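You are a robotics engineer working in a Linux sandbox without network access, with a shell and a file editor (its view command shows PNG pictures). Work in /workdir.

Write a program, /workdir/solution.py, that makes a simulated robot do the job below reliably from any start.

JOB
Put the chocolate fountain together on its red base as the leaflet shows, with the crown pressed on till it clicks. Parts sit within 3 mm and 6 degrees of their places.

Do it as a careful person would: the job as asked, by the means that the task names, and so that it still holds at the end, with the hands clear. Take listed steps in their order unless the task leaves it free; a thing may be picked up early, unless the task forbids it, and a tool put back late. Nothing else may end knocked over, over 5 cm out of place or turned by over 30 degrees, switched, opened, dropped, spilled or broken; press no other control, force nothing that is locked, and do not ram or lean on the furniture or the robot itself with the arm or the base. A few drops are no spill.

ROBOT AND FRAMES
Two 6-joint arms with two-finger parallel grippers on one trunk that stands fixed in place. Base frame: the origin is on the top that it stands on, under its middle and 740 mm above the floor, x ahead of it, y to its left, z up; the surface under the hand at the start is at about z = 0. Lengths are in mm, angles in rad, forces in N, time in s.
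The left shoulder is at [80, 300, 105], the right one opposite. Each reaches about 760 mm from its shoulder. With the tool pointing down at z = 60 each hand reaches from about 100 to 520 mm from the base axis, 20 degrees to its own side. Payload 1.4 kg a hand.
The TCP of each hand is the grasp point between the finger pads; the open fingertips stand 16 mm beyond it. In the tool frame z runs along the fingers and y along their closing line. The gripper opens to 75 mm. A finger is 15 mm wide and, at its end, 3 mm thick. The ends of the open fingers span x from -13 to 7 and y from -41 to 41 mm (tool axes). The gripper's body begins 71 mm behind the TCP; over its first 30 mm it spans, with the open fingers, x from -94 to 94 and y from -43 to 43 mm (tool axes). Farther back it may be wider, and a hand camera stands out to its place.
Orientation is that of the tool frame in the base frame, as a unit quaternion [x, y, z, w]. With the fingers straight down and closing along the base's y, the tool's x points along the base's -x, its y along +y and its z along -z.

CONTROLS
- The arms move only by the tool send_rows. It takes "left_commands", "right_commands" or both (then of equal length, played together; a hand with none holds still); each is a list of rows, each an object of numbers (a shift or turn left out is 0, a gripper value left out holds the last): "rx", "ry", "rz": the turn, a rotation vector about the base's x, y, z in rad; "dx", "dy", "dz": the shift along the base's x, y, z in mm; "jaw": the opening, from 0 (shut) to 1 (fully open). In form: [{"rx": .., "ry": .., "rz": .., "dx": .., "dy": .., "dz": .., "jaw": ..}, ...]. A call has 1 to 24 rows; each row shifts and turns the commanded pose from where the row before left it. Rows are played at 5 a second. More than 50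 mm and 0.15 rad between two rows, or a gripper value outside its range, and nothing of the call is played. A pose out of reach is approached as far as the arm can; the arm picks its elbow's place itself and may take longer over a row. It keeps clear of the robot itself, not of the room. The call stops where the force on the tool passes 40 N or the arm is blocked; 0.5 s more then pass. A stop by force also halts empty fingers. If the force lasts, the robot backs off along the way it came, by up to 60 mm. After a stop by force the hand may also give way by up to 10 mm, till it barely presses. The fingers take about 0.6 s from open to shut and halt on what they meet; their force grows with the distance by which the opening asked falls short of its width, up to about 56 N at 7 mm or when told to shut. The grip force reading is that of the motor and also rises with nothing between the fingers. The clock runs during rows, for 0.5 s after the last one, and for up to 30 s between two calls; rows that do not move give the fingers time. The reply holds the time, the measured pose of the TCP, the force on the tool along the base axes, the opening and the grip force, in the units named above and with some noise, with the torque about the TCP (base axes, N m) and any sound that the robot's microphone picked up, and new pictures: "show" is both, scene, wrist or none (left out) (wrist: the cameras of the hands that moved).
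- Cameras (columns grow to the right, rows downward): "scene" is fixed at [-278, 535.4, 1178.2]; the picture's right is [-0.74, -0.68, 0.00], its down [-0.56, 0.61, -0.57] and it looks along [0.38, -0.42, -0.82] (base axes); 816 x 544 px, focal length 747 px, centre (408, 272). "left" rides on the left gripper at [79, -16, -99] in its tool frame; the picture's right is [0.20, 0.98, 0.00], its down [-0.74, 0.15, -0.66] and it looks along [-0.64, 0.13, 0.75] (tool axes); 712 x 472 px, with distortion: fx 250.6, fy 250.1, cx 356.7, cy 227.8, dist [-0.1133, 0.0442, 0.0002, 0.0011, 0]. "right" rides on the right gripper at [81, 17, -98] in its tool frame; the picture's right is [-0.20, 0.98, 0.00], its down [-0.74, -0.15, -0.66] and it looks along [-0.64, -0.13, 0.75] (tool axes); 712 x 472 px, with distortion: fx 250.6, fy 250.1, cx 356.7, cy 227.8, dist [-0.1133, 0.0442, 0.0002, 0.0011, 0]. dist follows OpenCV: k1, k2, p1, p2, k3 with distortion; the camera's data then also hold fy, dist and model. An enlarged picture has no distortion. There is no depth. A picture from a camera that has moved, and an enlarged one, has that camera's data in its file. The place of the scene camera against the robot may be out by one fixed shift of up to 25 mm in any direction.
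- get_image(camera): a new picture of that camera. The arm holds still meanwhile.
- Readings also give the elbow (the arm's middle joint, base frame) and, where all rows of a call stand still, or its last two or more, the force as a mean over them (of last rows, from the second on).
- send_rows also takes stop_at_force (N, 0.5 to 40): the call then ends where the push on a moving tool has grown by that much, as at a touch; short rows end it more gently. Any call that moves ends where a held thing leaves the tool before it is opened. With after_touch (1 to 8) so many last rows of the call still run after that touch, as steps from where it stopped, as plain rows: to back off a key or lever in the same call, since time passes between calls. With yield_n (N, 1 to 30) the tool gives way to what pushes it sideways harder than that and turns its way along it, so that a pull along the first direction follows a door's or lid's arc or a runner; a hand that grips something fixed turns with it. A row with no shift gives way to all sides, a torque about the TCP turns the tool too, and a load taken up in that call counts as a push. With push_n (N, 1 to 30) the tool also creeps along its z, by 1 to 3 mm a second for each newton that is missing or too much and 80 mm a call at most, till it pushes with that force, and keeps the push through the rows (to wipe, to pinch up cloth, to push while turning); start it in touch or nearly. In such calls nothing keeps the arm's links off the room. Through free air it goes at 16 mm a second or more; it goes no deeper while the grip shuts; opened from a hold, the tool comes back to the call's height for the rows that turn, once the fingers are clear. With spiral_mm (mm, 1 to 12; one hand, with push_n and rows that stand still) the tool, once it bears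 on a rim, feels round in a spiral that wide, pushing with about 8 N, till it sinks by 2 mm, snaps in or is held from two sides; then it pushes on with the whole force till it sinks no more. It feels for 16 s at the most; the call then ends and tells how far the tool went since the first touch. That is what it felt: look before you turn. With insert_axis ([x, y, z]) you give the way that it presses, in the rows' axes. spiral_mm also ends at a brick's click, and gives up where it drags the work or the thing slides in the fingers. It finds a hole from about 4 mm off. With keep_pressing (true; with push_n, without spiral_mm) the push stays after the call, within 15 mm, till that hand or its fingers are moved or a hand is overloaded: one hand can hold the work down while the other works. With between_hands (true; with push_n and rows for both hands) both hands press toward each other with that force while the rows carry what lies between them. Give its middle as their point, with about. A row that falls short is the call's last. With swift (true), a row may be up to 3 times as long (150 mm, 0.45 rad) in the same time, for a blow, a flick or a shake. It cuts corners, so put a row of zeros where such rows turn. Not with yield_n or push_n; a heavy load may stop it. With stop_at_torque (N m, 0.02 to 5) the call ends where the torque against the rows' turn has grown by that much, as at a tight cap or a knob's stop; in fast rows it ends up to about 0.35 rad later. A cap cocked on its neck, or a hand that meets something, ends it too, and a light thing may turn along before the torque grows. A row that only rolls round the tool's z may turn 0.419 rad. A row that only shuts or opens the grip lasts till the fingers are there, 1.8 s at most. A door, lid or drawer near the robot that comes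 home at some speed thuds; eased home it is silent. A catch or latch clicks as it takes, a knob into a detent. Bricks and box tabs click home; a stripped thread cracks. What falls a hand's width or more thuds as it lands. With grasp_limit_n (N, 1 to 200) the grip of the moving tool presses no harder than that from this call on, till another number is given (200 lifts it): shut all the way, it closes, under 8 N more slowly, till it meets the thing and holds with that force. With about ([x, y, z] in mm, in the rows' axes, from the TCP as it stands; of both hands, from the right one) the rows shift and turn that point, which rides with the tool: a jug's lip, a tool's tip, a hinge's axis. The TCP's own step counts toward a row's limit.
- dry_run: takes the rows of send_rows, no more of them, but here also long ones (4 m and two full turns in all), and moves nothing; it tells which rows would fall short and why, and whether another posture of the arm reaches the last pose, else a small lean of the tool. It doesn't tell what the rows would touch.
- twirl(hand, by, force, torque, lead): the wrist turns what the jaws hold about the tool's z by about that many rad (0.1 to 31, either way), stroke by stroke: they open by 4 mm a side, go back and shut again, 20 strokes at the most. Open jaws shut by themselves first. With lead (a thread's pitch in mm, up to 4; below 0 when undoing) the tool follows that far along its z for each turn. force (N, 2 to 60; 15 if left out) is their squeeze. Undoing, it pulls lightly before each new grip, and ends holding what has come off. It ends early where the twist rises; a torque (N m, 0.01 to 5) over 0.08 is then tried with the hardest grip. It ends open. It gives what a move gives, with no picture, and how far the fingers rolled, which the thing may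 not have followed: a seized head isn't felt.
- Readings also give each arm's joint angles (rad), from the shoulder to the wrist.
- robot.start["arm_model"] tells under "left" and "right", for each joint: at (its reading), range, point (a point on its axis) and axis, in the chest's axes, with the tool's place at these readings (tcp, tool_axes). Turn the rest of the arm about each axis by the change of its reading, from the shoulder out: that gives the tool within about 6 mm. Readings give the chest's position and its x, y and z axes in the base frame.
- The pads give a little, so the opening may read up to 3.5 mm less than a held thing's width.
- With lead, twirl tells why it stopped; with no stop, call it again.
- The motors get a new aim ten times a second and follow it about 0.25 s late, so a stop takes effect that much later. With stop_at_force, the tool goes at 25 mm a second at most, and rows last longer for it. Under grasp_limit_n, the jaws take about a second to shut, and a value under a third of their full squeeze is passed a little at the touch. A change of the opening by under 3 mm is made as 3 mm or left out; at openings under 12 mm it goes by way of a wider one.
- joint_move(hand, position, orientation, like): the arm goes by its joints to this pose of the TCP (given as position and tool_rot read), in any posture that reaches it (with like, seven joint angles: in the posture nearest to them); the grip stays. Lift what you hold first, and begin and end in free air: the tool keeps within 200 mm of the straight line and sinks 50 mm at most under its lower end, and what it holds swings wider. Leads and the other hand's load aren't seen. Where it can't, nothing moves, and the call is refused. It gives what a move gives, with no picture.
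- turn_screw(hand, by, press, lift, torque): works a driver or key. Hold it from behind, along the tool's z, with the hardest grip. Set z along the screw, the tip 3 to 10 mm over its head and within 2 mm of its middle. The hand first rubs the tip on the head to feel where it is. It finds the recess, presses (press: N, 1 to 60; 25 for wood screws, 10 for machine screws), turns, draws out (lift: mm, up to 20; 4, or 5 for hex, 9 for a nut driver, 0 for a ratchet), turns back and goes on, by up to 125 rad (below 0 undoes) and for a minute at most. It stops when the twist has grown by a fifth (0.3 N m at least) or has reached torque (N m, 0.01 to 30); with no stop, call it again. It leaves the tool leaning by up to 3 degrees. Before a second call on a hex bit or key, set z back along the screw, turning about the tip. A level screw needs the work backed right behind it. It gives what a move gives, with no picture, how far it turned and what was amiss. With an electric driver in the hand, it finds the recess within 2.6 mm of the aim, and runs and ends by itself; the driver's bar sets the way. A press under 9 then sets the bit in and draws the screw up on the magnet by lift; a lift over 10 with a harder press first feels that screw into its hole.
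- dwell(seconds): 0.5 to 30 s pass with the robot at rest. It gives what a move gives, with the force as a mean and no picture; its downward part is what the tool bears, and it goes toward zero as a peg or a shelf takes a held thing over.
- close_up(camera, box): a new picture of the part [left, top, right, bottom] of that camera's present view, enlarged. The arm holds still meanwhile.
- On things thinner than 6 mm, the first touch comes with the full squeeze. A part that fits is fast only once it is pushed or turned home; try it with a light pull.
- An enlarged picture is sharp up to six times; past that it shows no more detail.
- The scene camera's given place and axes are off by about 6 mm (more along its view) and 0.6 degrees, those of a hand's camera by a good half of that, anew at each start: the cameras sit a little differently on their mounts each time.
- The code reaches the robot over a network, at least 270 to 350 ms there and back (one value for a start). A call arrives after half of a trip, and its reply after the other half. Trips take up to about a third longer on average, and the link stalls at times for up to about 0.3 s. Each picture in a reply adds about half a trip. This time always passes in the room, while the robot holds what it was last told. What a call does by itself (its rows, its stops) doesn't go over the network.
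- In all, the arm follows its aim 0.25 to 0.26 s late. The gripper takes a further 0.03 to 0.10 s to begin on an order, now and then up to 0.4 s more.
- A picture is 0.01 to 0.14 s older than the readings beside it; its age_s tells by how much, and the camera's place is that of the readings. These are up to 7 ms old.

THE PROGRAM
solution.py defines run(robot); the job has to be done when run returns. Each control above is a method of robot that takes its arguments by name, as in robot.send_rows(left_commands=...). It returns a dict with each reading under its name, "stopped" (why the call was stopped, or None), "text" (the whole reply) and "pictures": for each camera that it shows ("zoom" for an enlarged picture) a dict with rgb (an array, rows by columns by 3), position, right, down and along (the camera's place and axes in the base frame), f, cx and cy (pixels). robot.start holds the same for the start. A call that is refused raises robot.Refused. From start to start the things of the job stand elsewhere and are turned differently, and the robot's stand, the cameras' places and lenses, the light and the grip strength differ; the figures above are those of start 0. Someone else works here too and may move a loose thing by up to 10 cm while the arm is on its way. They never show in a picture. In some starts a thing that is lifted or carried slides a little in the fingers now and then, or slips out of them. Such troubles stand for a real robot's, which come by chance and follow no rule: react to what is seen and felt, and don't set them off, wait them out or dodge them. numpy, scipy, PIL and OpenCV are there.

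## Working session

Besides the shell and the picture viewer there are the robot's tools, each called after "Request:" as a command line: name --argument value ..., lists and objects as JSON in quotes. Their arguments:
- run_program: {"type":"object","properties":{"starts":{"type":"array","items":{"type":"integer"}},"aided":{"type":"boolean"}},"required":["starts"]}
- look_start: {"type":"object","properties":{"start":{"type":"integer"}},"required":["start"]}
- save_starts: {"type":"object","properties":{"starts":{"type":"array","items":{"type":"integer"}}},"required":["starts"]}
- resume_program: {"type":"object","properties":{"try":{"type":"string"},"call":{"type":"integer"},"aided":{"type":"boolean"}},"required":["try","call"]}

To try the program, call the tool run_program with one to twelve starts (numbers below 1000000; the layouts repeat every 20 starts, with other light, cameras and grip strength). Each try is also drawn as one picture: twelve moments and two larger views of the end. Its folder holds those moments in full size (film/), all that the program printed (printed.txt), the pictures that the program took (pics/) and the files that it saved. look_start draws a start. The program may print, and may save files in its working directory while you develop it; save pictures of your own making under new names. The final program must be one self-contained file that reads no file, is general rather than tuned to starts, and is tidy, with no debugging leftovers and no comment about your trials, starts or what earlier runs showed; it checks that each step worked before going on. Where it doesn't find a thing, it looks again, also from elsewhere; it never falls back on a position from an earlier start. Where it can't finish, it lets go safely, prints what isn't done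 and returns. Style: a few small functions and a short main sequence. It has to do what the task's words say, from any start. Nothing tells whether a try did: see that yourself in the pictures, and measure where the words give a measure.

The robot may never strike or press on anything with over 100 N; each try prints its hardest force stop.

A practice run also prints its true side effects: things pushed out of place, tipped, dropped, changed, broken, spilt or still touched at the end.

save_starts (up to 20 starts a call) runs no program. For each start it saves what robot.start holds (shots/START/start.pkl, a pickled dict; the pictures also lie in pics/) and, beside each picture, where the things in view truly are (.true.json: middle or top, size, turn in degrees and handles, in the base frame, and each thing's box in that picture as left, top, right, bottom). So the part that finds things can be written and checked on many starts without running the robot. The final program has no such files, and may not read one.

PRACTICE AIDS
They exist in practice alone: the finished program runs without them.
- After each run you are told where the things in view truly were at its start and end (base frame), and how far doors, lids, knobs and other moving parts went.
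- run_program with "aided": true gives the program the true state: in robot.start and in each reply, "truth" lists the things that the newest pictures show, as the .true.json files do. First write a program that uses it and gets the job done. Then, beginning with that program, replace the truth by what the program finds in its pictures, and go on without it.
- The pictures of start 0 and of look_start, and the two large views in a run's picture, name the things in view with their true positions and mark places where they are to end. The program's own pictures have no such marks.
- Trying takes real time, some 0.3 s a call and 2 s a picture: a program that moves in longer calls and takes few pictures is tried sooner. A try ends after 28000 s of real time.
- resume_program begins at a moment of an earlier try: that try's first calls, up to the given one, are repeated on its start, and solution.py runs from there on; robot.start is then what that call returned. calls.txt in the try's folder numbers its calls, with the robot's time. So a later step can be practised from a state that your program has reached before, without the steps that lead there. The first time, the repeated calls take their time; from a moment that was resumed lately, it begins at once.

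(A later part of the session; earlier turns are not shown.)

```bash
cd /workdir/dev; cat p6_job.py
```

```text
# ---------------------------------------------------------------- the job

# grip: height of the fingertips above the part's foot. standoff: (back, up) from where the hand comes in.
# hover, seat: heights of the foot on the carrier before lowering and at home.
# gates: where each narrow fit begins, as the foot's height on the carrier and the entering edge's on the part.
Job = namedtuple("Job", "part carrier grip width opening dips standoff hover gates seat")
FROM_ABOVE, FROM_BEHIND = (20, 75), (75, 10)
# Offsets (forward, aside) from the axis at which an entry is tried in turn.
ENTRIES = [(-0.4, 0), (-0.4, 0), (-1.2, 0), (0.5, 0), (-0.4, 0.8), (-0.4, -0.8), (-1.9, 0), (0, 0),
           (-1.2, 1.1), (-1.2, -1.1), (1.1, 0), (0.4, 1.1), (0.4, -1.1), (-0.6, 0)]
# Bearing, reach, height and dip from which a hand looks over the table.
OUTLOOKS = [(0, 185, 220, 69), (45, 185, 220, 69), (45, 220, 265, 56), (0, 220, 265, 56), (-35, 185, 220, 69),
            (-35, 220, 265, 56), (22, 250, 245, 66), (70, 200, 245, 62), (-60, 200, 245, 62), (20, 300, 280, 56)]


def leaflet():
    """The base, and the steps of the leaflet in their order."""
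    base, tower = Part("base", BASE, floor=0.0), Part("tower", TOWER)
    return base, [
        Job(Part("basin", BASIN), base, 6, 33.4, 62, (42, 39), FROM_ABOVE, 142, [(90, 0)], 70),
        Job(Part("auger", AUGER), base, 78, 23, 52, (36, 31), FROM_BEHIND, 155, [(108, 0)], 90),
        Job(tower, base, 80, 32, 62, (29, 25, 20), FROM_BEHIND, 280, [(179, 65), (89.5, 0)], 74),
        Job(Part("large tier", LARGE), tower, 27, 41, 70, (33,), FROM_ABOVE, 218, [(172, 18)], 47),
        Job(Part("first sleeve", SLEEVE), tower, 19, 41, 66, (37,), FROM_ABOVE, 218, [(190, 0)], 81),
        Job(Part("middle tier", MIDDLE), tower, 26, 41, 70, (37, 34), FROM_ABOVE, 218, [(172, 18)], 93),
        Job(Part("second sleeve", SLEEVE), tower, 16, 41, 66, (41, 38), FROM_ABOVE, 218, [(190, 0)], 127),
        Job(Part("small tier", SMALL), tower, 26, 41, 70, (37, 34), FROM_ABOVE, 218, [(172, 18)], 139),
        Job(Part("crown", CROWN), tower, 21, 54, 75, (52, 47, 42, 37), FROM_ABOVE, 218, [(190, 0)], 175)]


def wake(world):
    """Lift both hands above the parts, and find from its own fingers where each camera sits."""
    for arm in world.arms:
        arm.follow(line(arm.hand, frame(hold(0.0, 45 * DEG), arm.hand[:3, 3] + [10, 0, 170])))
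    for arm in world.arms:
        for bearing in (0, -20, 20, -40):
            travel(world, arm, outlook(arm, bearing, 220, 265, 56))
            fingers = Fingers(arm.opening).outline(None, 10)[0]
            if world.measure(arm, world.picture(arm, moved(arm.hand, fingers)), None):
                break


def outlooks(world):
    """Take the free hands from one outlook to the next, and give the picture from each."""
    for some, arm in product((OUTLOOKS[:2], OUTLOOKS[2:5], OUTLOOKS[5:]), world.arms):
        for where in some if not arm.load else []:
            with suppress(Trouble):
                park(world, arm.other)
                travel(world, arm, outlook(arm, *where))
            yield arm, world.picture(arm)


def survey(world):
    """Look round until every part's place is known, or no outlook is left."""
    for arm, view in outlooks(world) if world.missing() else []:
        world.forget_absent(arm, view, world.observe(arm, view))
        world.discover(arm, view)
        if not world.missing():
            return


def span(part, low, high, radius=None):
    """Points round a stretch of a part's axis, in the base frame."""
    radius = radius or part.shape.radius
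    return moved(part.place, np.array([[radius * np.cos(a), radius * np.sin(a), z]
                                       for z in (low, high) for a in np.arange(8) * np.pi / 4]))


def sight(world, arm, part, points=None):
    """Measure in a new picture; the part is sought a little wider if it isn't where expected. True if it is seen."""
    view = world.picture(arm, points)
    seen = world.observe(arm, view)
    if points is None:
        world.forget_absent(arm, view, [part, *seen])
    sigma = spread(6, 8, 5, part.shape.loose_yaw) if part.holder or part.carrier else spread(10, 1, 0.5)
    return part in seen or bool(world.measure(arm, view, part, sigma))


def sees_stack(world, arm, view):
    fits = world.observe(arm, view)
    return sum(fits[part].support for part in world.stack() if part in fits) > 30 or world.find_stack(arm, view)


def take(world, job, grasp):
    """Close in on a part, looking at each stage, and grip it."""
    part, arm = job.part, grasp.arm

    def stage(share):
        return backed(gripping(job, part.pose[:3, 3], grasp.take_yaw, grasp.dip), *(share * np.array(job.standoff)))

    def give_up(why):
        arm.jaws(job.opening)
        arm.follow(line(arm.hand, retreat))
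        raise Trouble(why)

    park(world, arm.other)
    arm.jaws(job.opening)
    travel(world, arm, stage(1))
    for share in (1, 0.4, 0):
        arm.settle(stage(share), FINGERTIP, 4 if share else 1.5, tries=3)
        world.shake(part, spread(1.5, 0.1, 0.1, 0.1))
        retreat = stage(1)
        if not sight(world, arm, part, None if share == 1 else span(part, 0, job.grip + 30)):
            world.forget(part)
            give_up(f"the {part.name} is not where it was")
    arm.settle(stage(0), FINGERTIP, 0.8)
    if np.linalg.norm(arm.miss(stage(0), FINGERTIP)[:3]) > 5:
        give_up(f"the hand does not get to the {part.name}")
    arm.jaws(0)
    if abs(arm.opening - job.width) > 7:
        if part.carrier is None:
            world.forget(part)
        give_up(f"the fingers missed the {part.name}")
    part.origin = part.origin if part.carrier else part.pose
    world.put(part, inv(arm.hand) @ part.pose, spread(1.5, 1, 1.5, part.shape.loose_yaw / 3), holder=arm)
    arm.load, arm.least_opening = part, arm.opening - 6


def check_hold(world, job):
    """See how the part sits in the fingers."""
    part = job.part
    world.shake(part, spread(0.7, 2, 1.5, part.shape.loose_yaw / 10))
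    if not any(sight(world, part.holder, part, points) for points in (span(part, -20, job.grip + 25), None)):
        raise Trouble(f"the {part.name} is not seen in the fingers")


class Fitting:
    """Brings a held part down its carrier's axis, while the other hand's camera watches from the side."""

    def __init__(self, world, job, arm, dip, yaw):
        self.world, self.job, self.arm, self.yaw, self.axes = world, job, arm, yaw, hold(yaw, dip)
        self.ahead = np.cross(self.axes[:, 1], UP)
        self.eyes, self.free, self.bias, self.lead = [arm], [self.push], np.zeros(3), 0.0

    def pose(self, height):
        """The tool pose that has the part's foot at that height on the axis."""
        held, carrier = self.job.part.pose, self.job.carrier.pose
        R = turn(np.cross(self.axes @ held[:3, 2], carrier[:3, 2])) @ self.axes
        return frame(R, raised(carrier, height)[:3, 3] + self.bias - R @ held[:3, 3])

    @property
    def point(self):
        """The middle of the edge that enters next, in the tool frame."""
        return raised(self.job.part.pose, self.lead)[:3, 3]

    @property
    def height(self):
        return (inv(self.job.carrier.pose) @ self.job.part.place)[2, 3]

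    @property
    def near_axis(self):
        return np.linalg.norm((inv(self.job.carrier.pose) @ self.job.part.place)[:2, 3]) < 15

    @property
    def miss(self):
        return self.arm.miss(self.pose(self.height), self.point)

    @property
    def push(self):
        """The force read in the direction in which a blocked part pushes the hand: up, and back along the fingers."""
        return self.arm.force @ unit(UP - 0.5 * self.ahead)

    def approach(self):
        """Lift the part and carry it over its carrier, anew if the fountain turns out to have been moved."""
        world, job, arm = self.world, self.job, self.arm
        arm.shove(np.r_[40 * UP, 0, 0, 0], pace=4)
        check_hold(world, job)
        for _ in range(3):
            expected = world.base.pose
            park(world, arm.other)
            travel(world, arm, self.pose(job.hover), short=job.standoff[0])
            world.shake(world.base, spread(1.5, 0.1, 0.1))
            world.shake(job.carrier, spread(0.1, 0.1, 0.3 * (job.carrier is not world.base)))
            check_hold(world, job)
            self.come_over()
            if not self.watch():
                any(sees_stack(world, *look) for look in outlooks(world))
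            elif np.linalg.norm((world.base.pose - expected)[:3, 3]) < 20:
                return
        raise Trouble("the fountain is not to be seen")

    def come_over(self):
        """From just short of the carrier, bring the part to its full height and only then over the axis."""
        arm, over = self.arm, self.pose(self.job.hover)
        for goal in (backed(arm.hand, 0, max((over - arm.hand)[2, 3], 0)), over):
            if not arm.reaches(line(arm.hand, goal)):
                raise Trouble(f"the {self.job.part.name} can't be lifted over the {self.job.carrier.name}")
            arm.settle(goal, self.point, 3, tries=3)

    def watch(self):
        """Bring the other hand to where its camera sees the joint from the side. Tells whether the fountain is seen."""
        world, watcher = self.world, self.arm.other
        self.eyes = [self.arm]
        watcher.jaws(75)
        for place in side_views(world, watcher, raised(self.job.carrier.pose, self.job.gates[-1][0])[:3, 3], self.yaw):
            with suppress(Trouble):
                travel(world, watcher, place)
                self.eyes.append(watcher)
                break
        return any(sees_stack(world, eye, world.picture(eye)) for eye in self.eyes[::-1])

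    def look(self):
        """Measure the part against its carrier. Returns how far that shifted it sideways."""
        world, job, height, before = self.world, self.job, self.height, self.miss
        world.shake(job.part, spread(0.5, 1, 0.8, job.part.shape.loose_yaw / 10))
        points = np.vstack([span(job.part, 0, min(job.part.shape.height, 110)),
                            span(job.carrier, height - 55, height, 25)])
        if not any([sight(world, eye, job.part, points) for eye in self.eyes]):
            check_hold(world, job)
        return np.linalg.norm((self.miss - before)[:2])

    def align(self, height):
        """Hold the part at a height, and correct by sight till it is on the axis."""
        for _ in range(3):
            self.arm.settle(self.pose(height), self.point, 1.2, tries=3)
            if self.look() < 1.1:
                break
        self.arm.settle(self.pose(height), self.point, 0.6, tries=6)

    def step(self, down, slack):
        """Command a step down the axis, steering out what the hand is off by more than slack."""
        height, miss = self.height, self.miss
        steer = miss * [0.5, 0.5, 0, 0.3, 0.3, 0.3]
        steer[:2] *= max(0, 1 - slack / (np.linalg.norm(miss[:2]) + 1e-6))
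        onward = self.arm.miss(self.pose(height - down), self.point) - miss
        return self.arm.shove(onward + steer, self.point, max(abs(down) / 2.5, 1.7))

    def lower(self, end, step, slack, limit=9):
        """Go down step by step to a height (True), or till the part lags behind or pushes back (False)."""
        owed = 0.0
        for _ in range(60):
            height = self.height
            if height < end + 0.8:
                return True
            down = np.clip(height - end, 1.6, step)
            if self.step(down, slack):
                break
            gained = height - self.height
            if self.height > self.job.gates[0][0] - 1 or gained > 8:
                self.free.append(self.push)
            owed = 0 if gained > 0.5 * down else owed + down - gained
            if owed > 6 or self.push - np.median(self.free[-5:]) > limit * (1 if gained < 0.7 * down else 1.6):
                break
        return False

    def descend(self, end, step, slack, limit=9):
        """Get down to about a height; where the part binds on the way, ease off, look, and straighten it."""
        for _ in range(4):
            if self.lower(end, step, slack, limit) or self.height < end + 3:
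                return True
            self.arm.shove(np.r_[6 * UP, 0, 0, 0])
            self.look()
            self.arm.settle(self.pose(self.height), self.point, 0.8, tries=3)
        return False

    def check_below(self):
        """Make sure that the part put on last is still in its place, if a camera has that place in view."""
        world, below = self.world, self.world.stack()[-1]
        eyes = [eye for eye in self.eyes[::-1] if world.share_in_view(eye, below) > 0.12]
        views = ((eye, world.picture(eye, span(below, 0, below.shape.height))) for eye in eyes)
        below.in_place = not eyes or any(below in world.observe(*view) for view in views)
        if not below.in_place:
            raise Trouble(f"the {below.name} is no longer seen in its place")

    def thread(self, gate, lead):
        """Get the part's next edge past the start of a narrow fit, trying round about if sight is not enough.

        A blocked wrist gives way forward, so on the base, which stands firm, the tries begin behind the axis."""
        arm, self.lead = self.arm, lead
        if not self.descend(gate + 7, 12, 0.3):
            raise Trouble(f"something is in the way of the {self.job.part.name}")
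        for forward, aside in ENTRIES:
            forward -= 0.7 * (self.job.carrier is self.world.base)
            self.bias = forward * self.ahead + aside * np.cross(UP, self.ahead)
            self.align(gate + 5)
            start = arm.aim
            through = self.lower(gate + 0.5, 2.2, 0.2) and self.lower(gate - 4, 1.6, 0.2, 5)
            self.bias = np.zeros(3)
            if through and self.lower(gate - 9, 2.5, 0.3, 7):
                self.look()
                if self.height < gate - 5 and np.linalg.norm(self.miss[3:]) < 5 * DEG:
                    return
            arm.shove(twist_between(arm.aim, start) + np.r_[6 * UP, 0, 0, 0], pace=3)
        raise Trouble(f"the {self.job.part.name} does not go on")

    def sink(self):
        """Lower the threaded part to its seat."""
        if self.descend(self.job.seat + 8, 10, 0.6):
            self.descend(self.job.seat, 3, 0.6, 6)

    def centre(self):
        """Take the push off the seated part, which has bent the wrist forward, and bring it back onto the axis."""
        self.arm.settle(self.pose(max(self.height, self.job.seat) + 1), self.point, 0.6, tries=4)

    def press(self):
        """Push the part straight down, harder and harder, until it clicks; then ease the push off."""
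        arm, touch, force = self.arm, self.pose(self.height), 0.0

        def add(newtons):
            miss = arm.miss(touch, self.point) + arm.giving(-UNSEEN_FLEX * force * UP, self.point)
            twist = arm.giving(-newtons * UP, self.point) + miss * [0.7, 0.7, 0, 0.5, 0.5, 0.5]
            return None if arm.shove(twist, self.point, 3) else force + newtons

        while force is not None and force < 35 and not self.job.part.clicked and np.linalg.norm(arm.force) < 34:
            force = add(2.5)
        while force:
            force = add(-min(force, 5))

    def withdraw(self):
        """Raise the part along the axis till it is free of its carrier."""
        self.bias = np.zeros(3)
        for _ in range(30):
            if not self.near_axis or self.height > self.job.hover - 10 or self.step(-10, 0.6):
                break


def put_on(fitting):
    """Thread the held part on and bring it to its seat."""
    job = fitting.job
    if fitting.near_axis:
        fitting.watch()
    else:
        fitting.approach()
    fitting.look()
    fitting.arm.settle(fitting.pose(fitting.height), fitting.point, 1.5, tries=2)
    for gate, lead in job.gates:
        if fitting.height > gate - 5:
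            fitting.check_below()
            fitting.thread(gate, lead)
    fitting.sink()
    if job.part.shape is CROWN:
        fitting.press()
    else:
        fitting.centre()


def let_go(job, arm, way):
    """Open the fingers and draw the hand back and up."""
    arm.load = None
    arm.jaws(job.opening)
    arm.follow(line(arm.hand, backed(arm.hand, *way)), pace=10)


def leave(fitting):
    """Let go, and see where on its carrier the part has come to rest, if it has."""
    world, job, part = fitting.world, fitting.job, fitting.job.part
    heights = [job.seat, fitting.height][:1 + (fitting.height > job.seat + 8)] if fitting.near_axis else []
    axes = upright(part.place, 0)[:3, :3]
    let_go(job, fitting.arm, (50, 14) if heights and part.shape is not BASIN else job.standoff)
    for height in heights:
        seat = frame(axes, raised(job.carrier.pose, height)[:3, 3])
        world.put(part, seat, spread(0.5, 3, 1.2, part.shape.loose_yaw / 2), carrier=job.carrier)
        if any([sight(world, eye, part, span(part, -25, min(part.shape.height, 120))) for eye in fitting.eyes[::-1]]):
            return
    world.forget(part)


def put_back(fitting, grasp):
    """Set the held part down where it was taken from or, with no way there, on whatever is under it."""
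    world, job, part, arm = fitting.world, fitting.job, fitting.job.part, fitting.arm
    spot = Part("spot", part.shape, pose=upright(part.origin, part.origin[2, 3]))
    down = Fitting(world, job._replace(carrier=spot, gates=[(8, 0)]), arm, grasp.dip, grasp.take_yaw)
    try:
        fitting.withdraw()
        park(world, arm.other)
        travel(world, arm, down.pose(40))
        arm.settle(down.pose(30), down.point, 1.5)
    except Trouble:
        spot.pose, down.axes = upright(part.place, part.floor), arm.hand[:3, :3]
    if down.lower(8, 10, 0.6):
        down.lower(0, 2.5, 0.6, 5)
    world.put(part, upright(part.place, spot.pose[2, 3]), spread(3, 1, 0.2, part.shape.loose_yaw))
    let_go(job, arm, job.standoff)


def seated(job):
    part = job.part
    if part.carrier is None:
        return False
    sits = inv(job.carrier.pose) @ part.pose
    snapped = part.clicked or part.shape is not CROWN
    straight = sits[2, 2] > np.cos(5 * DEG)
    return snapped and straight and abs(sits[2, 3] - job.seat) < 2.5 and np.linalg.norm(sits[:2, 3]) < 3


def attempt(world, job, tried):
    """Take a part and put it on. Whatever happens, the hand is empty afterwards."""
    survey(world)
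    for part in (world.base, job.part):
        if part.pose is None:
            part.leniency += 0.05
            raise Trouble(f"the {part.name} is not to be found")
    grasp = choose_grasp(world, job, tried)
    tried.append(grasp)
    take(world, job, grasp)
    fitting = Fitting(world, job, grasp.arm, grasp.dip, grasp.give_yaw)
    try:
        put_on(fitting)
    except Slipped as trouble:
        print(trouble)
    except (Trouble, world.robot.Refused):
        put_back(fitting, grasp)
        raise
    leave(fitting)


def assemble(world, job):
    """Do one step of the leaflet, going on from wherever a mishap leaves the part. Tells whether it is done."""
    tried = []
    for _ in range(6):
        try:
            attempt(world, job, tried)
        except (Trouble, world.robot.Refused) as trouble:
            print(trouble)
            if job.part.holder:
                let_go(job, job.part.holder, job.standoff)
                world.forget(job.part)
        job.part.in_place = seated(job)
        if job.part.in_place:
            for part in world.stack():
                part.covered |= part.shape is AUGER and job.part.shape is TOWER
            return True
    return False


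def run(robot):
    base, jobs = leaflet()
    world = World(robot, [base] + [job.part for job in jobs])
    try:
        wake(world)
        for job in jobs:
            if not assemble(world, job):
                break
        for arm in world.arms:
            park(world, arm)
    except (Trouble, robot.Refused) as trouble:
        print(trouble)
    undone = [job.part.name for job in jobs if not job.part.in_place]
    print("Not in place: " + ", ".join(undone) if undone else "The fountain is put together.")
```

```bash
cd /workdir/dev; cat p5_plan.py; cat wrapper.py; cat t_705.py; ls ../runs | tail -30
```

```text
# ---------------------------------------------------------------- planning

Grasp = namedtuple("Grasp", "arm dip take_yaw give_yaw")
FINGERTIP = np.array([6.5, 0.0, 16.0])
# The gripper's body, its camera, and the camera's line of sight to the fingertips.
HAND_BALLS = np.array([[-42, 0, -125, 42], [-42, 0, -165, 45], [88, 0, -108, 30], [55, 0, -110, 20],
                       [20, 0, -110, 20], [42, 0, -50, 0]]
                      + [[x, y, -82, 23] for x in (-8, -42, -76) for y in (-42, 0, 42)], float)
FINGER_BALLS = np.array([[1, 2, 10, 8], [-5, 4, -8, 13], [-12, 8, -30, 19], [-42, 8, -42, 17], [-8, 13, -52, 17],
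                         [-70, 13, -58, 15]], float)


def balls(arm, poses, q, opening):
    """The load, hand and arm as balls for each pose: centres, radii, and how many come before the arm's."""
    fingers = FINGER_BALLS + [0, opening / 2, 0, 0]
    load = [[*point, 3] for point in moved(arm.load.pose, arm.load.shape.skin())] if arm.load else np.zeros((0, 4))
    hand = np.vstack([load, HAND_BALLS, fingers, fingers * [1, -1, 1, 1]])
    joints = arm.chain.forward(q)[1] + arm.shift
    links = [joints[:, k] + t * (joints[:, k + 1] - joints[:, k]) for k in (1, 2) for t in np.linspace(0.2, 1, 5)]
    centres = np.concatenate([moved(poses, hand[:, :3]), np.stack(links + [joints[:, 4]], 1)], 1)
    return centres, np.r_[hand[:, 3], [40] * 11], len(hand)


def from_drum(P, centre, radius, top):
    """Signed distance from an upright cylinder that reaches down to the table."""
    out, up = np.linalg.norm(P[..., :2] - centre[:2], axis=-1) - radius, P[..., 2] - top
    return np.where((out > 0) & (up > 0), np.hypot(out, up), np.maximum(out, up))


def clearance(world, arm, poses, opening, ignore=(), axes=3):
    """For each tool pose: the gap to everything else, and the room that the arm has left.

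    With axes=2 the other arm is kept clear of at any height."""
    q, room = arm.postures(poses)
    P, radii, count = balls(arm, poses, q, opening)
    trunk = from_drum(P, np.zeros(2), 45, 900)
    far_side = np.maximum(FAR_SIDE + 0.35 * P[..., 2] - P[..., 0], P[..., 2] - 270)
    own_foot = np.where(np.arange(len(radii)) < count, from_drum(P, arm.chain.foot, 55, 140), 99)
    gaps = [trunk, far_side, own_foot]
    for part in world.known():
        if not part.holder and part not in ignore:
            gaps += [from_drum(P, part.pose[:3, 3], r, part.pose[2, 3] + z) for r, z in part.shape.drums]
    other = arm.other
    if other not in ignore:
        centres, sizes, _ = balls(other, other.hand[None], other.q[None] + other.offsets, other.opening)
        gaps.append([(cdist(some[:, :axes], centres[0, :, :axes]) - sizes - 10).min(1) for some in P])
    return (np.min(gaps, 0) - radii).min(1), room


def polar(arm, T):
    """A pose as its bearing from the arm's foot and the pose with that bearing taken out."""
    bearing = np.arctan2(*(T[:3, 3] - arm.chain.foot)[1::-1])
    return bearing, inv(frame(turn(bearing * UP), arm.chain.foot)) @ T


def swing(arm, bearing, local):
    return frame(turn(np.multiply.outer(bearing, UP)), arm.chain.foot) @ local


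def waypoint(arm, end, reach, height):
    """A route's end lifted and brought within a range of reach, the fingers raised if the arm needs that."""
    place = frame(end[:3, :3], [np.clip(end[0, 3], *reach), 0, max(end[2, 3], height)])
    options = nudged(place, np.outer(np.arange(0, 36, 5) * DEG, np.r_[0, 0, 0, -end[:3, 1]]))
    own, *room = arm.postures(swing(arm, 0.0, np.concatenate([end[None], options])))[1]
    return options[np.minimum(room, min(own - 0.005, 0.08)).argmax()]


def routes(arm, A, B):
    """Ways from pose A to pose B, the plainest first: lift, draw in, swing round, reach out, lower."""
    (a, first), (b, last) = polar(arm, A), polar(arm, B)
    reaches = {(0, 999): 0, (0, 300): 140, (270, 320): 150, (0, 235): 155}
    heights = 0, 170, 230, 275, 310, 345
    for reach, height in sorted(product(reaches, heights), key=lambda way: reaches[way[0]] + way[1]):
        lift = min(height, 265 if reach[0] else 999)
        keys = [(a, first), (a, waypoint(arm, first, (0, 999), lift)), (a, waypoint(arm, first, reach, height)),
                (b, waypoint(arm, last, reach, height)), (b, waypoint(arm, last, (0, 999), lift)), (b, last)]
        way = []
        for (p, P), (q, Q) in zip(keys, keys[1:]):
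            length = np.linalg.norm(twist_between(P, Q) * np.repeat([1, 150], 3)) + 350 * abs(q - p)
            count = int(np.ceil(length / 22 - 0.01))
            way += [*swing(arm, np.linspace(p, q, count + 1)[1:], line(P, Q, count))] if count else []
        yield np.array(way or [B])


def extended(world, arm, begun, goal):
    """A way that has been begun, carried on to a pose by the plainest route that keeps clear; None if there is none."""
    ends = np.array([begun[-1], goal])
    end_gap, end_room = clearance(world, arm, ends, arm.opening)
    best, chosen = -18, None
    for way in routes(arm, *ends):
        gap, room = clearance(world, arm, way, arm.opening)
        gone = np.linalg.norm(way[:, None, :3, 3] - ends[:, :3, 3], axis=2)
        needed = np.minimum(25, (end_gap - 2 + 0.1 * gone).min(1))
        score = min((gap - needed).min(), 300 * (room.min() - min(0.02, end_room.min() - 0.01)))
        if score > best and arm.reaches(np.array([*begun[1:], *way])):
            best, chosen = score, [*begun, *way]
        if best >= 0:
            break
    return chosen


def ways(world, arm, goal):
    """The direct way to a pose, then ways by a place high up in the open; None for each that there isn't."""
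    yield extended(world, arm, [arm.hand], goal)
    places = np.array([outlook(arm, bearing, 270, 300, 40) for bearing in (-35, 0, 35)])
    for place in places[clearance(world, arm, places, arm.opening)[0] > 25]:
        begun = extended(world, arm, [arm.hand], place)
        yield begun and extended(world, arm, begun, goal)


def travel(world, arm, goal, short=0):
    """Move the hand, with its load, to a pose or till so far short of it."""
    way = next(filter(None, ways(world, arm, goal)), None)
    if way is None:
        raise Trouble(f"the {arm.side} arm has no clear way")
    while len(way) > 2 and np.linalg.norm((way[-1] - goal)[:3, 3]) < short:
        way.pop()
    stopped = arm.follow(np.array(way[1:]), pace=20 if arm.load else 30)
    if stopped and np.linalg.norm((way[-1] - arm.hand)[:3, 3]) > 25:
        raise Trouble(f"the {arm.side} arm did not get there: {stopped}")


def outlook(arm, bearing, reach, height, dip):
    """A pose that faces away from the arm's foot; the bearing, in degrees, counts toward the other arm."""
    bearing = -bearing * DEG * np.sign(arm.chain.foot[1])
    return swing(arm, bearing, frame(hold(0.0, dip * DEG), [reach, 0, height]))


def park(world, arm):
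    goal = outlook(arm, -35, 220, 290, 45)
    if np.linalg.norm((goal - arm.hand)[:3, 3]) > 30:
        travel(world, arm, goal)


def side_views(world, arm, target, across):
    """A few poses from which the hand's camera sees the target, as nearly as may be square to the direction across."""
    options = np.array(list(product((-1, 1), range(-45, 46, 15), (215, 255, 300, 350), range(-30, 31, 15), (36, 46))))
    side, askew, far, aside, dip = options.T
    bearing = across + (90 * side + askew) * DEG
    R = hold(bearing + aside * DEG, dip * DEG)
    eyes = np.column_stack([target[0] - far * np.cos(bearing), target[1] - far * np.sin(bearing),
                            150 + 0.55 * target[2] + 0 * far])
    poses = frame(R, eyes - R @ arm.mount[:3, 3])
    gap, room = clearance(world, arm, poses, 75, axes=2)
    room = np.minimum(np.minimum(gap, 250 * room), 25)
    score = 3 * room - 0.4 * np.abs(askew) - 0.1 * far - 0.25 * np.abs(aside) - 0.3 * dip
    usable = room > 12
    for _ in range(3):
        if usable.any():
            best = np.where(usable, score, -np.inf).argmax()
            usable &= np.linalg.norm(eyes - eyes[best], axis=1) > 50
            yield poses[best]


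def gripping(job, foot, yaw, dip):
    """The tool pose that grips the job's part where that stands upright on the point foot."""
    R = hold(yaw, dip)
    ahead = np.stack([np.cos(yaw), np.sin(yaw), 0 * yaw], -1)
    return frame(R, foot + job.grip * UP + 2.5 * ahead - R @ FINGERTIP)


def backed(T, back, up):
    """A tool pose drawn back on the level and lifted."""
    return frame(T[..., :3, :3], T[..., :3, 3] + up * UP - back * np.cross(T[..., :3, 1], UP))


def best_yaw(world, arm, job, dip, foot, offsets, ignore, shunned):
    """How good the best direction is from which to hold a part at a point, with the hand also backed off, and which.

    Postures in which the hand lies far from where it is read count as bad: the robot takes them for blocked."""
    aside = np.arange(-60, 61, 10) * DEG
    yaws = np.arctan2(*(foot - arm.chain.foot)[1::-1]) + aside
    poses = np.concatenate([backed(gripping(job, foot, yaws, dip), *offset) for offset in offsets])
    gap, room = clearance(world, arm, poses, job.opening, [*ignore, arm.other])
    room = np.minimum(gap, 200 * room + 3).reshape(len(offsets), -1).min(0)
    astray = np.linalg.norm((arm.as_read(poses) - poses)[:, :3, 3], axis=1).reshape(len(offsets), -1).max(0)
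    distrust = np.minimum(sum(1.5 + 3 * np.exp(-((yaws - yaw) / 0.25) ** 2) for yaw in shunned), 12)
    score = np.where(room < -4, -np.inf, np.interp(room, [-4, 14, 25], [-4, 14, 18]))
    score -= 6 * np.abs(aside) + distrust + 2 * np.maximum(astray - 43, 0)
    return score.max(), yaws[score.argmax()]


def choose_grasp(world, job, tried):
    """The arm, dip and directions for taking and placing a part that leave most room and differ from those tried."""
    plans, carrier, stack = [], job.carrier.pose[:3, 3], world.stack()
    beside = stack if job.part.carrier else [job.part]
    for arm, (rank, dip) in product(world.arms, enumerate(np.array(job.dips) * DEG)):
        own = [grasp for grasp in tried if grasp.arm is arm]
        take = best_yaw(world, arm, job, dip, job.part.pose[:3, 3], [(0, 0), job.standoff, (0, 60)], beside,
                        [grasp.take_yaw for grasp in own])
        give = best_yaw(world, arm, job, dip, carrier + job.seat * UP, [(0, 0), (60, 0), (0, job.hover - job.seat)],
                        stack, [grasp.give_yaw for grasp in own])
        span = sum(np.linalg.norm((p - arm.chain.foot)[:2]) for p in (carrier, job.part.pose[:3, 3]))
        grasp = Grasp(arm, dip, take[1], take[1] if job.part.carrier else give[1])
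        plans.append((min(take[0], give[0]) - 3 * rank - span / 50, grasp))
    score, grasp = max(plans, key=lambda plan: plan[0])
    if score == -np.inf:
        raise Trouble(f"no room to take the {job.part.name}")
    return grasp
import sys; sys.path.insert(0,'/workdir/dev')
import harness
def run(robot): harness.go(robot)
from show import *
d='/workdir/runs/025_start705/pics/'
v=S.View(cam0.load(d+'801_right')); cam=v.given
cov=lambda s:np.diag(np.asarray(s,float)**2)
def incam(sig):
    L=S.lever(np.zeros(3),cam[:3,:3].T); return L@cov(sig)@L.T
best=None
for dx in (-20,0,20):
  for dy in (-20,0,20):
    for dz in (-25,0,25):
        T=S.inv(cam)@S.frame(p=[290+dx,150+dy,213+dz]); f=S.best_fit(v,S.SMALL,T,incam(S.spread(10,10,3,0.1)),[])
        if f and (best is None or f.quality>best.quality): best=f
print('tier',best.quality,(cam@best.pose)[:3,3])
T0=best.pose; R=T0[:3,:3]
def own(sig): L=S.lever(np.zeros(3),R); return L@cov(sig)@L.T
others=[(S.SMALL,T0),(S.TOWER,S.raised(T0,-139))]
ims=[]
for sig in (S.spread(3,3,1,0.1),S.spread(3.2,17,1.8,0.1),S.spread(7,9,5,0.1)):
    for h in (214,218,222):
        T=S.raised(T0,h-139); f=S.best_fit(v,S.CROWN,T,own(sig),others)
        print(sig[:3],h,'q%.2f n%.0f s%.0f'%(f.quality,f.support,f.surprise),(S.inv(T0)@f.pose)[:3,3]+[0,0,139])
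for h in range(160,200,4):
    T=S.raised(T0,h-139); f=S.best_fit(v,S.CROWN,T,own(S.spread(2,2,1.5,0.1)),others); print(h,'q%.2f n%.0f'%(f.quality,f.support),(S.inv(T0)@f.pose)[:3,3]+[0,0,139])
cv2.imwrite('/workdir/pics/dbg.png',cv2.resize(v.rgb[60:300,280:500,::-1],None,fx=3,fy=3,interpolation=cv2.INTER_CUBIC))
im=np.ascontiguousarray(v.rgb[:,:,::-1]).copy()
overlay(S,v,[(S.SMALL,T0,[]),(S.CROWN,S.raised(T0,173-139),[]),(S.CROWN,S.raised(T0,218-139),[])],1,(255,255,0),im)
cv2.imwrite('/workdir/pics/dbg.png',np.hstack([cv2.resize(x[60:330,290:490],None,fx=3,fy=3,interpolation=cv2.INTER_CUBIC) for x in (v.rgb[:,:,::-1],im)]))
023_start606
023_start607
023_start608
023_start609
023_start610
023_start611
024_start605
024_start607
024_start612
024_start613
024_start614
024_start615
024_start616
024_start617
024_start618
024_start619
024_start622
024_start628
025_start700
025_start701
025_start702
025_start703
025_start704
025_start705
025_start706
025_start707
025_start708
025_start709
025_start710
025_start711
```

View /workdir/pics/dbg.png

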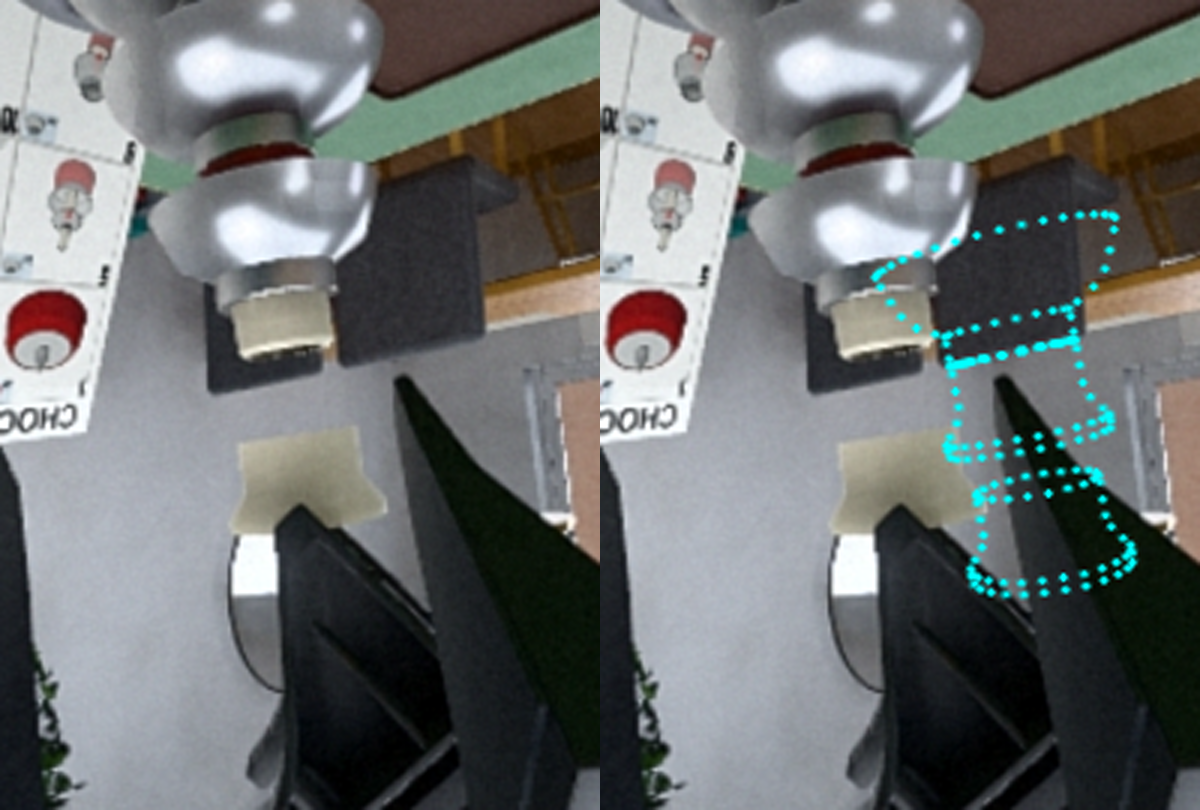

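```bash
cd /workdir/dev; cat harness.py; cat brief.sh; mkdir -p old/v8 && cp p*.py sol.py old/v8/; cp wrapper.py ../solution.py
```

```text
"""dev wrapper: logs calls, fits and snapshots"""
import sys, pickle, time, traceback, os, copy
sys.path.insert(0,'/workdir/dev')
import numpy as np
import sol as S
np.set_printoptions(precision=1,suppress=True,linewidth=220)
LOG=open('log.txt','w'); REC=[]; CALLS=[]; ST=dict(call=0,pic=0,t=0.0)
def say(*a): print(f"[{ST['call']}]",*a,file=LOG,flush=True)
class Spy:
    def __init__(s,r): s._r=r; s.start=r.start; s.Refused=r.Refused
    def __getattr__(s,n):
        f=getattr(s._r,n)
        def g(**k):
            ST['call']+=1; r=f(**k); ST['pic']+=len(r.get('pictures') or {})
            CALLS.append((ST['call'],n,k,{a:b for a,b in r.items() if a!='pictures'}))
            if ST['call']==1: say(list(r))
            if r.get('stopped'): say('STOPPED',r['stopped'])
            for l in r.get('text','').split('\n'):
                if any(w in l.lower() for w in ('out of reach','sound','click','thud','heard','slip','left the')): say('TEXT',l)
            return r
        return g
    def __getstate__(s): return {}
    def __setstate__(s,d): s.__dict__['_r']=None
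def desc(f): return 'None' if not f or not f.quality else f'q{f.quality:.2f} n{f.support:.0f} t{f.tint:.2f} s{f.surprise:.0f} sh{f.share:.2f}'
def wrap(o,n,before=None,after=None):
    f=getattr(o,n)
    def g(*a,**k):
        c=before(*a,**k) if before else None
        r=f(*a,**k)
        if after: after(r,c,*a,**k)
        return r
    setattr(o,n,g)
def sc(t): return np.asarray(t)*[1,1,1,57.3,57.3,57.3]
def b_fit(W,arm,view,part):
    T,_,cov=W.expect(arm,part); return dict(pic=ST['pic'],call=ST['call'],name=part.name if part else 'fingers',shape=part.shape if part else S.Fingers(arm.opening),T0=T,cov=cov,others=W.blockers(arm,part),cam=arm.camera,held=bool(part and part.holder),side=arm.side,q=arm.q,mount=arm.mount)
def a_fit(f,c,W,arm,view,part):
    c['fit']=f; REC.append(c)
    if f and f.quality:
        d=S.twist_between(c['T0'],f.pose); R=arm.camera[:3,:3]; h=S.unit(R[:,2]*[1,1,0]); B=np.array([h,np.cross(S.UP,h),S.UP])@R
        say(f"    fit p{ST['pic']} {arm.side[0]} {c['name']}{'*' if c['held'] else ''} {desc(f)} {'ok' if f.good(getattr(c['shape'],'faint',0.3)) else 'BAD'} d",sc(np.r_[B@d[:3],B@d[3:]]),'sd',np.sqrt(np.diag(B@c['cov'][:3,:3]@B.T)),'at',(arm.camera@f.pose)[:3,3])
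wrap(S.World,'fit',b_fit,a_fit)
TR=dict(t=None)
def truth_of(part):
    t=None
    for c in CALLS[::-1][:1]: t=c[3].get('truth')
    if not t: return ''
    key=[k for k in ('base','basin','auger','large','middle','small','sleeve','crown','tower') if k in part.name][0]
    c=[x for x in t if key in x['name'] and 'tray' not in x['name']]
    if not c: return ''
    x=min(c,key=lambda x:np.linalg.norm(np.array(x['centre'])-part.place[:3,3]))
    return f"{key} {x['centre']} z{x['foot_top_z'][0]:.0f} t{x['tilt']}"
def rel(F):
    T=S.inv(F.job.carrier.pose)@F.job.part.place; p=S.inv(F.job.carrier.pose)@F.arm.hand@np.append(F.point,1)
    B=(S.turn(-F.yaw*S.UP)@F.job.carrier.pose[:3,:3])[:2,:2]; H=S.turn(-F.yaw*S.UP)
    l=S.twist_between(F.arm.aim,F.arm.reading)
    return f"h {T[2,3]:.1f} off {B@p[:2]} tilt {B@T[:2,2]*57.3} lag {H@l[:3]} F {H@F.arm.force}"
wrap(S.Fitting,'lower',None,lambda r,c,F,*a:say('  lowered',a,r,rel(F)))
wrap(S.Fitting,'align',None,lambda r,c,F,*a:say('  aligned',a,F.bias if F.bias.any() else '',rel(F)))
wrap(S.Fitting,'look',lambda F:rel(F).split(' lag')[0],lambda r,c,F:say('  look',c,'->',rel(F).split(' lag')[0],truth_of(F.job.part),truth_of(F.job.carrier)))
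wrap(S.Arm,'giving',lambda a,f,p:say('     giving',f[2],'F',a.force) if abs(f[2]) in (2.5,5) else None)
wrap(S.Fitting,'step',None,lambda r,c,F,*a:say('     step',rel(F)))
wrap(S.Fitting,'press',None,lambda r,c,F,*a:say('  PRESS',r,rel(F)))
def a_side(r,c,W,arm,target,across):
    if r is None: say('  NO side view'); return
    e=(r@arm.mount)[:3,3]; d=target-e; say('  side view',arm.side,e,'far %.0f angle %.0f'%(np.hypot(*d[:2]),(np.arctan2(d[1],d[0])-across)*57.3))
_sv=S.side_views
def side_views(W,arm,target,across):
    n=0
    for r in _sv(W,arm,target,across): n+=1; a_side(r,None,W,arm,target,across); yield r
    say('  NO side view',n)
S.side_views=side_views
wrap(S.Arm,'reaches',None,lambda r,c,arm,poses: None if r else say('PRINT dry run refuses',arm.side,poses[-1][:3,3],CALLS[-1][3]['text'][:200].split('(',1)[-1]))
wrap(S.Arm,'jaws',None,lambda r,c,arm,*a,**k: say('  jaws',arm.side,a,'->',arm.opening,CALLS[-1][3].get(arm.side+'_grip_force')))
wrap(S,'choose_grasp',None,lambda r,c,W,job,*a: say('plan',job.part.name,r[0].side,np.array(r[1:])*57.3,job.part.pose[:3,3]))
wrap(S,'travel',None,lambda r,c,W,arm,goal,*a,**k: say('  travelled',arm.side,goal[:3,3],'miss',(arm.hand-goal)[:3,3]))
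def a_letgo(r,c,F):
    job=F.job
    if job.part.pose is None: say('LEFT',job.part.name,'lost'); return
    T=S.inv(job.carrier.pose)@job.part.pose; say('LEFT',job.part.name,S.seated(job),'rel',T[:3,3],'tilt',T[:2,2]*57.3,'world',job.part.pose[:3,3],job.part.pose[:2,2]*57.3)
wrap(S,'leave',None,a_letgo)
wrap(S.Fitting,'watch',None,lambda r,c,F:None if r else say('PRINT watch failed'))
wrap(S,'take',None,lambda r,c,W,job,g: say('TAKE',job.part.name,g.arm.opening,job.part.pose[:3,3],job.part.place[:2,2]*57.3))
wrap(S,'check_hold',None,lambda r,c,W,job: say(' HOLD',job.part.holder.opening,job.part.pose[:3,3],job.part.place[:3,3],job.part.place[:2,2]*57.3))
wrap(S,'put_back',lambda *a:say('PUTBACK'))
wrap(S.World,'forget',lambda W,p:say('FORGET',p.name,p.place[:3,3] if p.pose is not None else None))
wrap(S.World,'find_stack',None,lambda r,c,W,*a:say('FINDSTACK',r,W.base.pose[:3,3]))
wrap(S.World,'confirm',lambda W,*a:W.missing(),lambda r,c,W,*a:[say('FOUND',p.name,p.pose[:3,3]) for p in c if p.pose is not None])
KEYS=('basin','auger','large','middle','small','sleeve','crown','tower')
def mark(tag,F):
    t=CALLS[-1][3].get('truth')
    if not t or F.job.carrier.name=='spot': return
    base=[x for x in t if x['name'].endswith(' base')]
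    if base: ST['base']=np.array(base[0]['centre'])
    if 'base' not in ST: return
    H=S.turn(-F.yaw*S.UP); out={}
    for x in t:
        if 'tray' in x['name']: continue
        d=np.array(x['centre'])-ST['base']
        for k in KEYS:
            if k in x['name'] and np.hypot(*d[:2])<15: out[k+('1' if k=='sleeve' and d[2]<120 else '')]=(*(H@d)[:2].round(1).tolist(),x['tilt'])
    say('MARK',repr((tag,F.job.part.name,F.arm.side,round(F.yaw*57.3),out)))
wrap(S.Fitting,'sink',lambda F:mark('threaded',F),lambda r,c,F:mark('sunk',F))
wrap(S.Fitting,'lower',None,lambda r,c,F,end,*a:mark('near',F) if end==F.job.seat+8 and a[0]==10 else None)
for n in ('centre','press'):
    if hasattr(S.Fitting,n): wrap(S.Fitting,n,None,lambda r,c,F:(mark('centred',F),say('  centred',rel(F))))
wrap(S,'leave',None,lambda r,c,F:mark('left',F))
def loud(*a): say('PRINT',*a); print(f"[{ST['call']}]",*a)
S.print=loud
def snap(tag,*objs):
    pickle.dump((ST['call'],objs),open(f'snap_{tag}.pkl','wb')); say('SNAP',tag)
def b_assemble(W,job): snap(W.parts.index(job.part),W,ST['jobs'])
wrap(S,'assemble',b_assemble)
def a_leaflet(r,c): ST['jobs']=r[1]
wrap(S,'leaflet',None,a_leaflet)
SHAPES={n:getattr(S,n) for n in 'BASE BASIN AUGER TOWER SLEEVE CROWN LARGE MIDDLE SMALL'.split()}
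def restore(path,robot):
    call,objs=pickle.load(open(path,'rb')); W=objs[0]; W.robot=robot
    for a,o in zip(W.arms,W.arms[::-1]): a.robot=robot; a.other=o; a.cast=S.colour_cast(a.lens.rgb)
    base,jobs=S.leaflet()
    W.base=W.parts[0]
    for p in W.parts: p.__dict__.setdefault('clicked',False); p.__dict__.setdefault('in_place',p.carrier is not None); p.__dict__.setdefault('origin',None); p.__dict__.setdefault('leniency',0.0)
    for p,n in zip(W.parts,[base]+[j.part for j in jobs]): p.shape=n.shape
    jobs=[j._replace(part=W.parts[k+1],carrier=W.parts[0] if j.carrier is base else W.parts[3]) for k,j in enumerate(jobs)]
    ST['jobs']=jobs; ST['call']=call
    return W,jobs,objs[2:]
def go(robot,main=None):
    t=time.time(); c=time.process_time()
    try: (main or S.run)(Spy(robot))
    except Exception as e:
        say(traceback.format_exc()); print('FAILED',repr(e)[:200])
    finally:
        pickle.dump((REC,CALLS),open('rec.pkl','wb')); print('real',round(time.time()-t),'cpu',round(time.process_time()-c),'pics',ST['pic'])
#!/bin/bash
# brief.sh RUNDIR : short story of a run
awk '/aligned/{n++} /^\[[0-9]+\] (LEFT)/{print $0, "entries", n; n=0; next} /^\[[0-9]+\] +(FORGET|PRINT|PUTBACK|STOPPED|TEXT|FINDSTACK|NO side|plan|PRESS)/{print} /FOUND/{if(f)print} /plan/{f=1} /Traceback|Error/{print}' $1/log.txt | cut -c1-${2:-150}
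```

Request:
run_program --starts '[705,700]'

```text
start 705: the program ran to its end; ended at 1163 s after 770 calls; force stops 0; side effects: none; picture: runs/026_start705/film.png
truly, at the start (base frame, mm): red fountain base middle [290.0, 150.0, 54.0], turned -90.0 degrees; steel fountain basin middle [300.0, 365.0, 24.0], turned 180.0 degrees; white spiral auger middle [375.0, -90.0, 88.0], turned 180.0 degrees; cream fountain tower middle [375.0, -13.0, 100.0], turned -180.0 degrees; large steel tier middle [260.0, -203.0, 22.0], turned -180.0 degrees; red spacer sleeve middle [375.0, -165.0, 20.0], turned -180.0 degrees; middle steel tier middle [258.0, -50.0, 22.0], turned -180.0 degrees; red spacer sleeve middle [375.0, -238.0, 20.0], turned 180.0 degrees; small steel tier middle [355.0, 525.0, 22.0], turned -180.0 degrees; cream fountain crown middle [240.0, 525.0, 20.0], turned 180.0 degrees; brown basin tray middle [300.0, 425.0, 7.0], turned -180.0 degrees; fountain leaflet middle [558.0, 132.0, 133.0], turned -90.0 degrees; brown tower tray middle [300.0, -125.0, 12.0], turned -180.0 degrees; folded red t-shirt middle [496.0, -299.0, -195.0], turned -89.0 degrees; folded red t-shirt middle [492.0, -306.0, -215.0], turned -91.0 degrees; folded grey jeans middle [222.0, -302.0, -186.0], turned -89.0 degrees
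truly, at the end (base frame, mm): red fountain base middle [290.0, 150.0, 54.0], turned -90.0 degrees; steel fountain basin middle [290.0, 150.0, 89.0], turned 132.0 degrees; cream fountain tower middle [290.0, 150.0, 169.0], turned 172.0 degrees; large steel tier middle [291.0, 149.0, 138.0], turned -171.0 degrees; middle steel tier middle [291.0, 149.0, 184.0], turned -163.0 degrees; small steel tier middle [291.0, 150.0, 230.0], turned 109.0 degrees; cream fountain crown middle [290.0, 150.0, 264.0], turned 96.0 degrees; brown basin tray middle [300.0, 425.0, 7.0], turned 180.0 degrees; brown tower tray middle [300.0, -125.0, 12.0], turned -180.0 degrees
[770] The fountain is put together.
real 1446 cpu 97 pics 158

start 700: the program ran to its end; ended at 1190 s after 774 calls; force stops 0; side effects: none; picture: runs/026_start700/film.png
truly, at the start (base frame, mm): red fountain base middle [290.0, -50.0, 54.0], turned -90.0 degrees; steel fountain basin middle [303.0, 179.0, 24.0], turned 179.0 degrees; white spiral auger middle [375.0, -290.0, 88.0], turned 180.0 degrees; cream fountain tower middle [375.0, -213.0, 100.0], turned -180.0 degrees; large steel tier middle [260.0, -403.0, 22.0], turned -180.0 degrees; red spacer sleeve middle [375.0, -365.0, 20.0], turned -180.0 degrees; middle steel tier middle [258.0, -250.0, 22.0], turned -180.0 degrees; red spacer sleeve middle [375.0, -438.0, 20.0], turned 180.0 degrees; small steel tier middle [360.0, 338.0, 22.0], turned 179.0 degrees; cream fountain crown middle [245.0, 340.0, 20.0], turned 179.0 degrees; brown tower tray middle [300.0, -325.0, 12.0], turned -180.0 degrees; brown basin tray middle [304.0, 239.0, 7.0], turned 179.0 degrees; fountain leaflet middle [565.0, 46.0, 133.0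], turned -88.0 degrees
truly, at the end (base frame, mm): red fountain base middle [290.0, -50.0, 54.0], turned -90.0 degrees; steel fountain basin middle [291.0, -50.0, 89.0], turned 149.0 degrees; cream fountain tower middle [291.0, -50.0, 169.0], turned -178.0 degrees; large steel tier middle [292.0, -50.0, 138.0], turned -154.0 degrees; middle steel tier middle [292.0, -50.0, 184.0], turned -105.0 degrees; small steel tier middle [291.0, -50.0, 230.0], turned 87.0 degrees; cream fountain crown middle [291.0, -50.0, 264.0], turned 74.0 degrees; brown tower tray middle [300.0, -325.0, 12.0], turned 180.0 degrees; brown basin tray middle [304.0, 239.0, 7.0], turned 179.0 degrees
[774] The fountain is put together.
real 1557 cpu 100 pics 160
```

```bash
cd /workdir/runs/025_start705; ls; ls pics | tail -24; tail -62 calls.txt | cut -c1-200; cat pics/801_right.json | head -c 1500
```

```text
calls.txt
film
film.png
pics
printed.txt
solution.py
945_right.json
945_right.png
950_right.json
950_right.png
957_left.json
957_left.png
961_left.json
961_left.png
965_left.json
965_left.png
971_right.json
971_right.png
975_right.json
975_right.png
979_right.json
979_right.png
985_left.json
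985_left.png
989_left.json
989_left.png
993_left.json
993_left.png
999_left.json
999_left.png
1193 1896.2 s dry_run
1194 1901.5 s send_rows
1195 1902.8 s dwell
1196 1903.1 s get_image
1197 1904.1 s close_up
1198 1904.9 s dry_run
1199 1908.3 s send_rows
1200 1909.6 s dwell
1201 1909.9 s get_image
1202 1911.0 s dry_run
1203 1914.2 s send_rows
1204 1915.5 s dwell
1205 1915.8 s get_image
1206 1916.8 s dry_run
1207 1919.3 s send_rows
1208 1919.6 s dry_run
1209 1921.5 s send_rows
1210 1922.8 s dwell
1211 1923.1 s get_image
1212 1924.1 s dry_run
1213 1928.4 s send_rows
1214 1929.7 s dwell
1215 1930.0 s get_image
1216 1931.2 s dry_run
1217 1934.9 s send_rows
1218 1936.2 s dwell
1219 1936.5 s get_image
1220 1937.6 s dry_run
1221 1943.2 s send_rows
1222 1946.0 s send_rows
1223 1947.4 s dwell
1224 1947.7 s get_image
1225 1948.6 s dry_run
1226 1953.8 s send_rows
1227 1955.2 s dwell
1228 1955.5 s get_image
1229 1956.7 s dry_run
1230 1960.7 s send_rows
1231 1961.0 s dry_run
1232 1962.9 s send_rows
1233 1964.2 s dwell
1234 1964.5 s get_image
1235 1965.5 s dry_run
1236 1969.7 s send_rows
1237 1971.0 s dwell
1238 1971.3 s get_image
1239 1972.5 s dry_run
1240 1976.1 s send_rows
1241 1977.4 s dwell
1242 1977.8 s get_image
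1243 1978.9 s close_up
1244 1979.6 s dry_run
1245 1985.2 s send_rows
1246 1988.0 s send_rows
1247 1989.4 s dwell
1248 1989.7 s get_image
1249 1990.8 s dry_run
1250 1996.0 s send_rows
1251 1997.3 s dwell
1252 1997.6 s get_image
1253 1998.7 s dry_run
1254 2002.8 s send_rows
{"position": [163.8, -67.5, 295.4], "right": [-0.7981, 0.5933, 0.1044], "down": [0.0167, -0.1516, 0.9883], "along": [0.6023, 0.7905, 0.1111], "f": 250.6, "cx": 356.7, "cy": 227.8, "fy": 250.1, "dist": [-0.1133, 0.0442, 0.0002, 0.0011, 0], "model": "radial", "age_s": 0.056}
```

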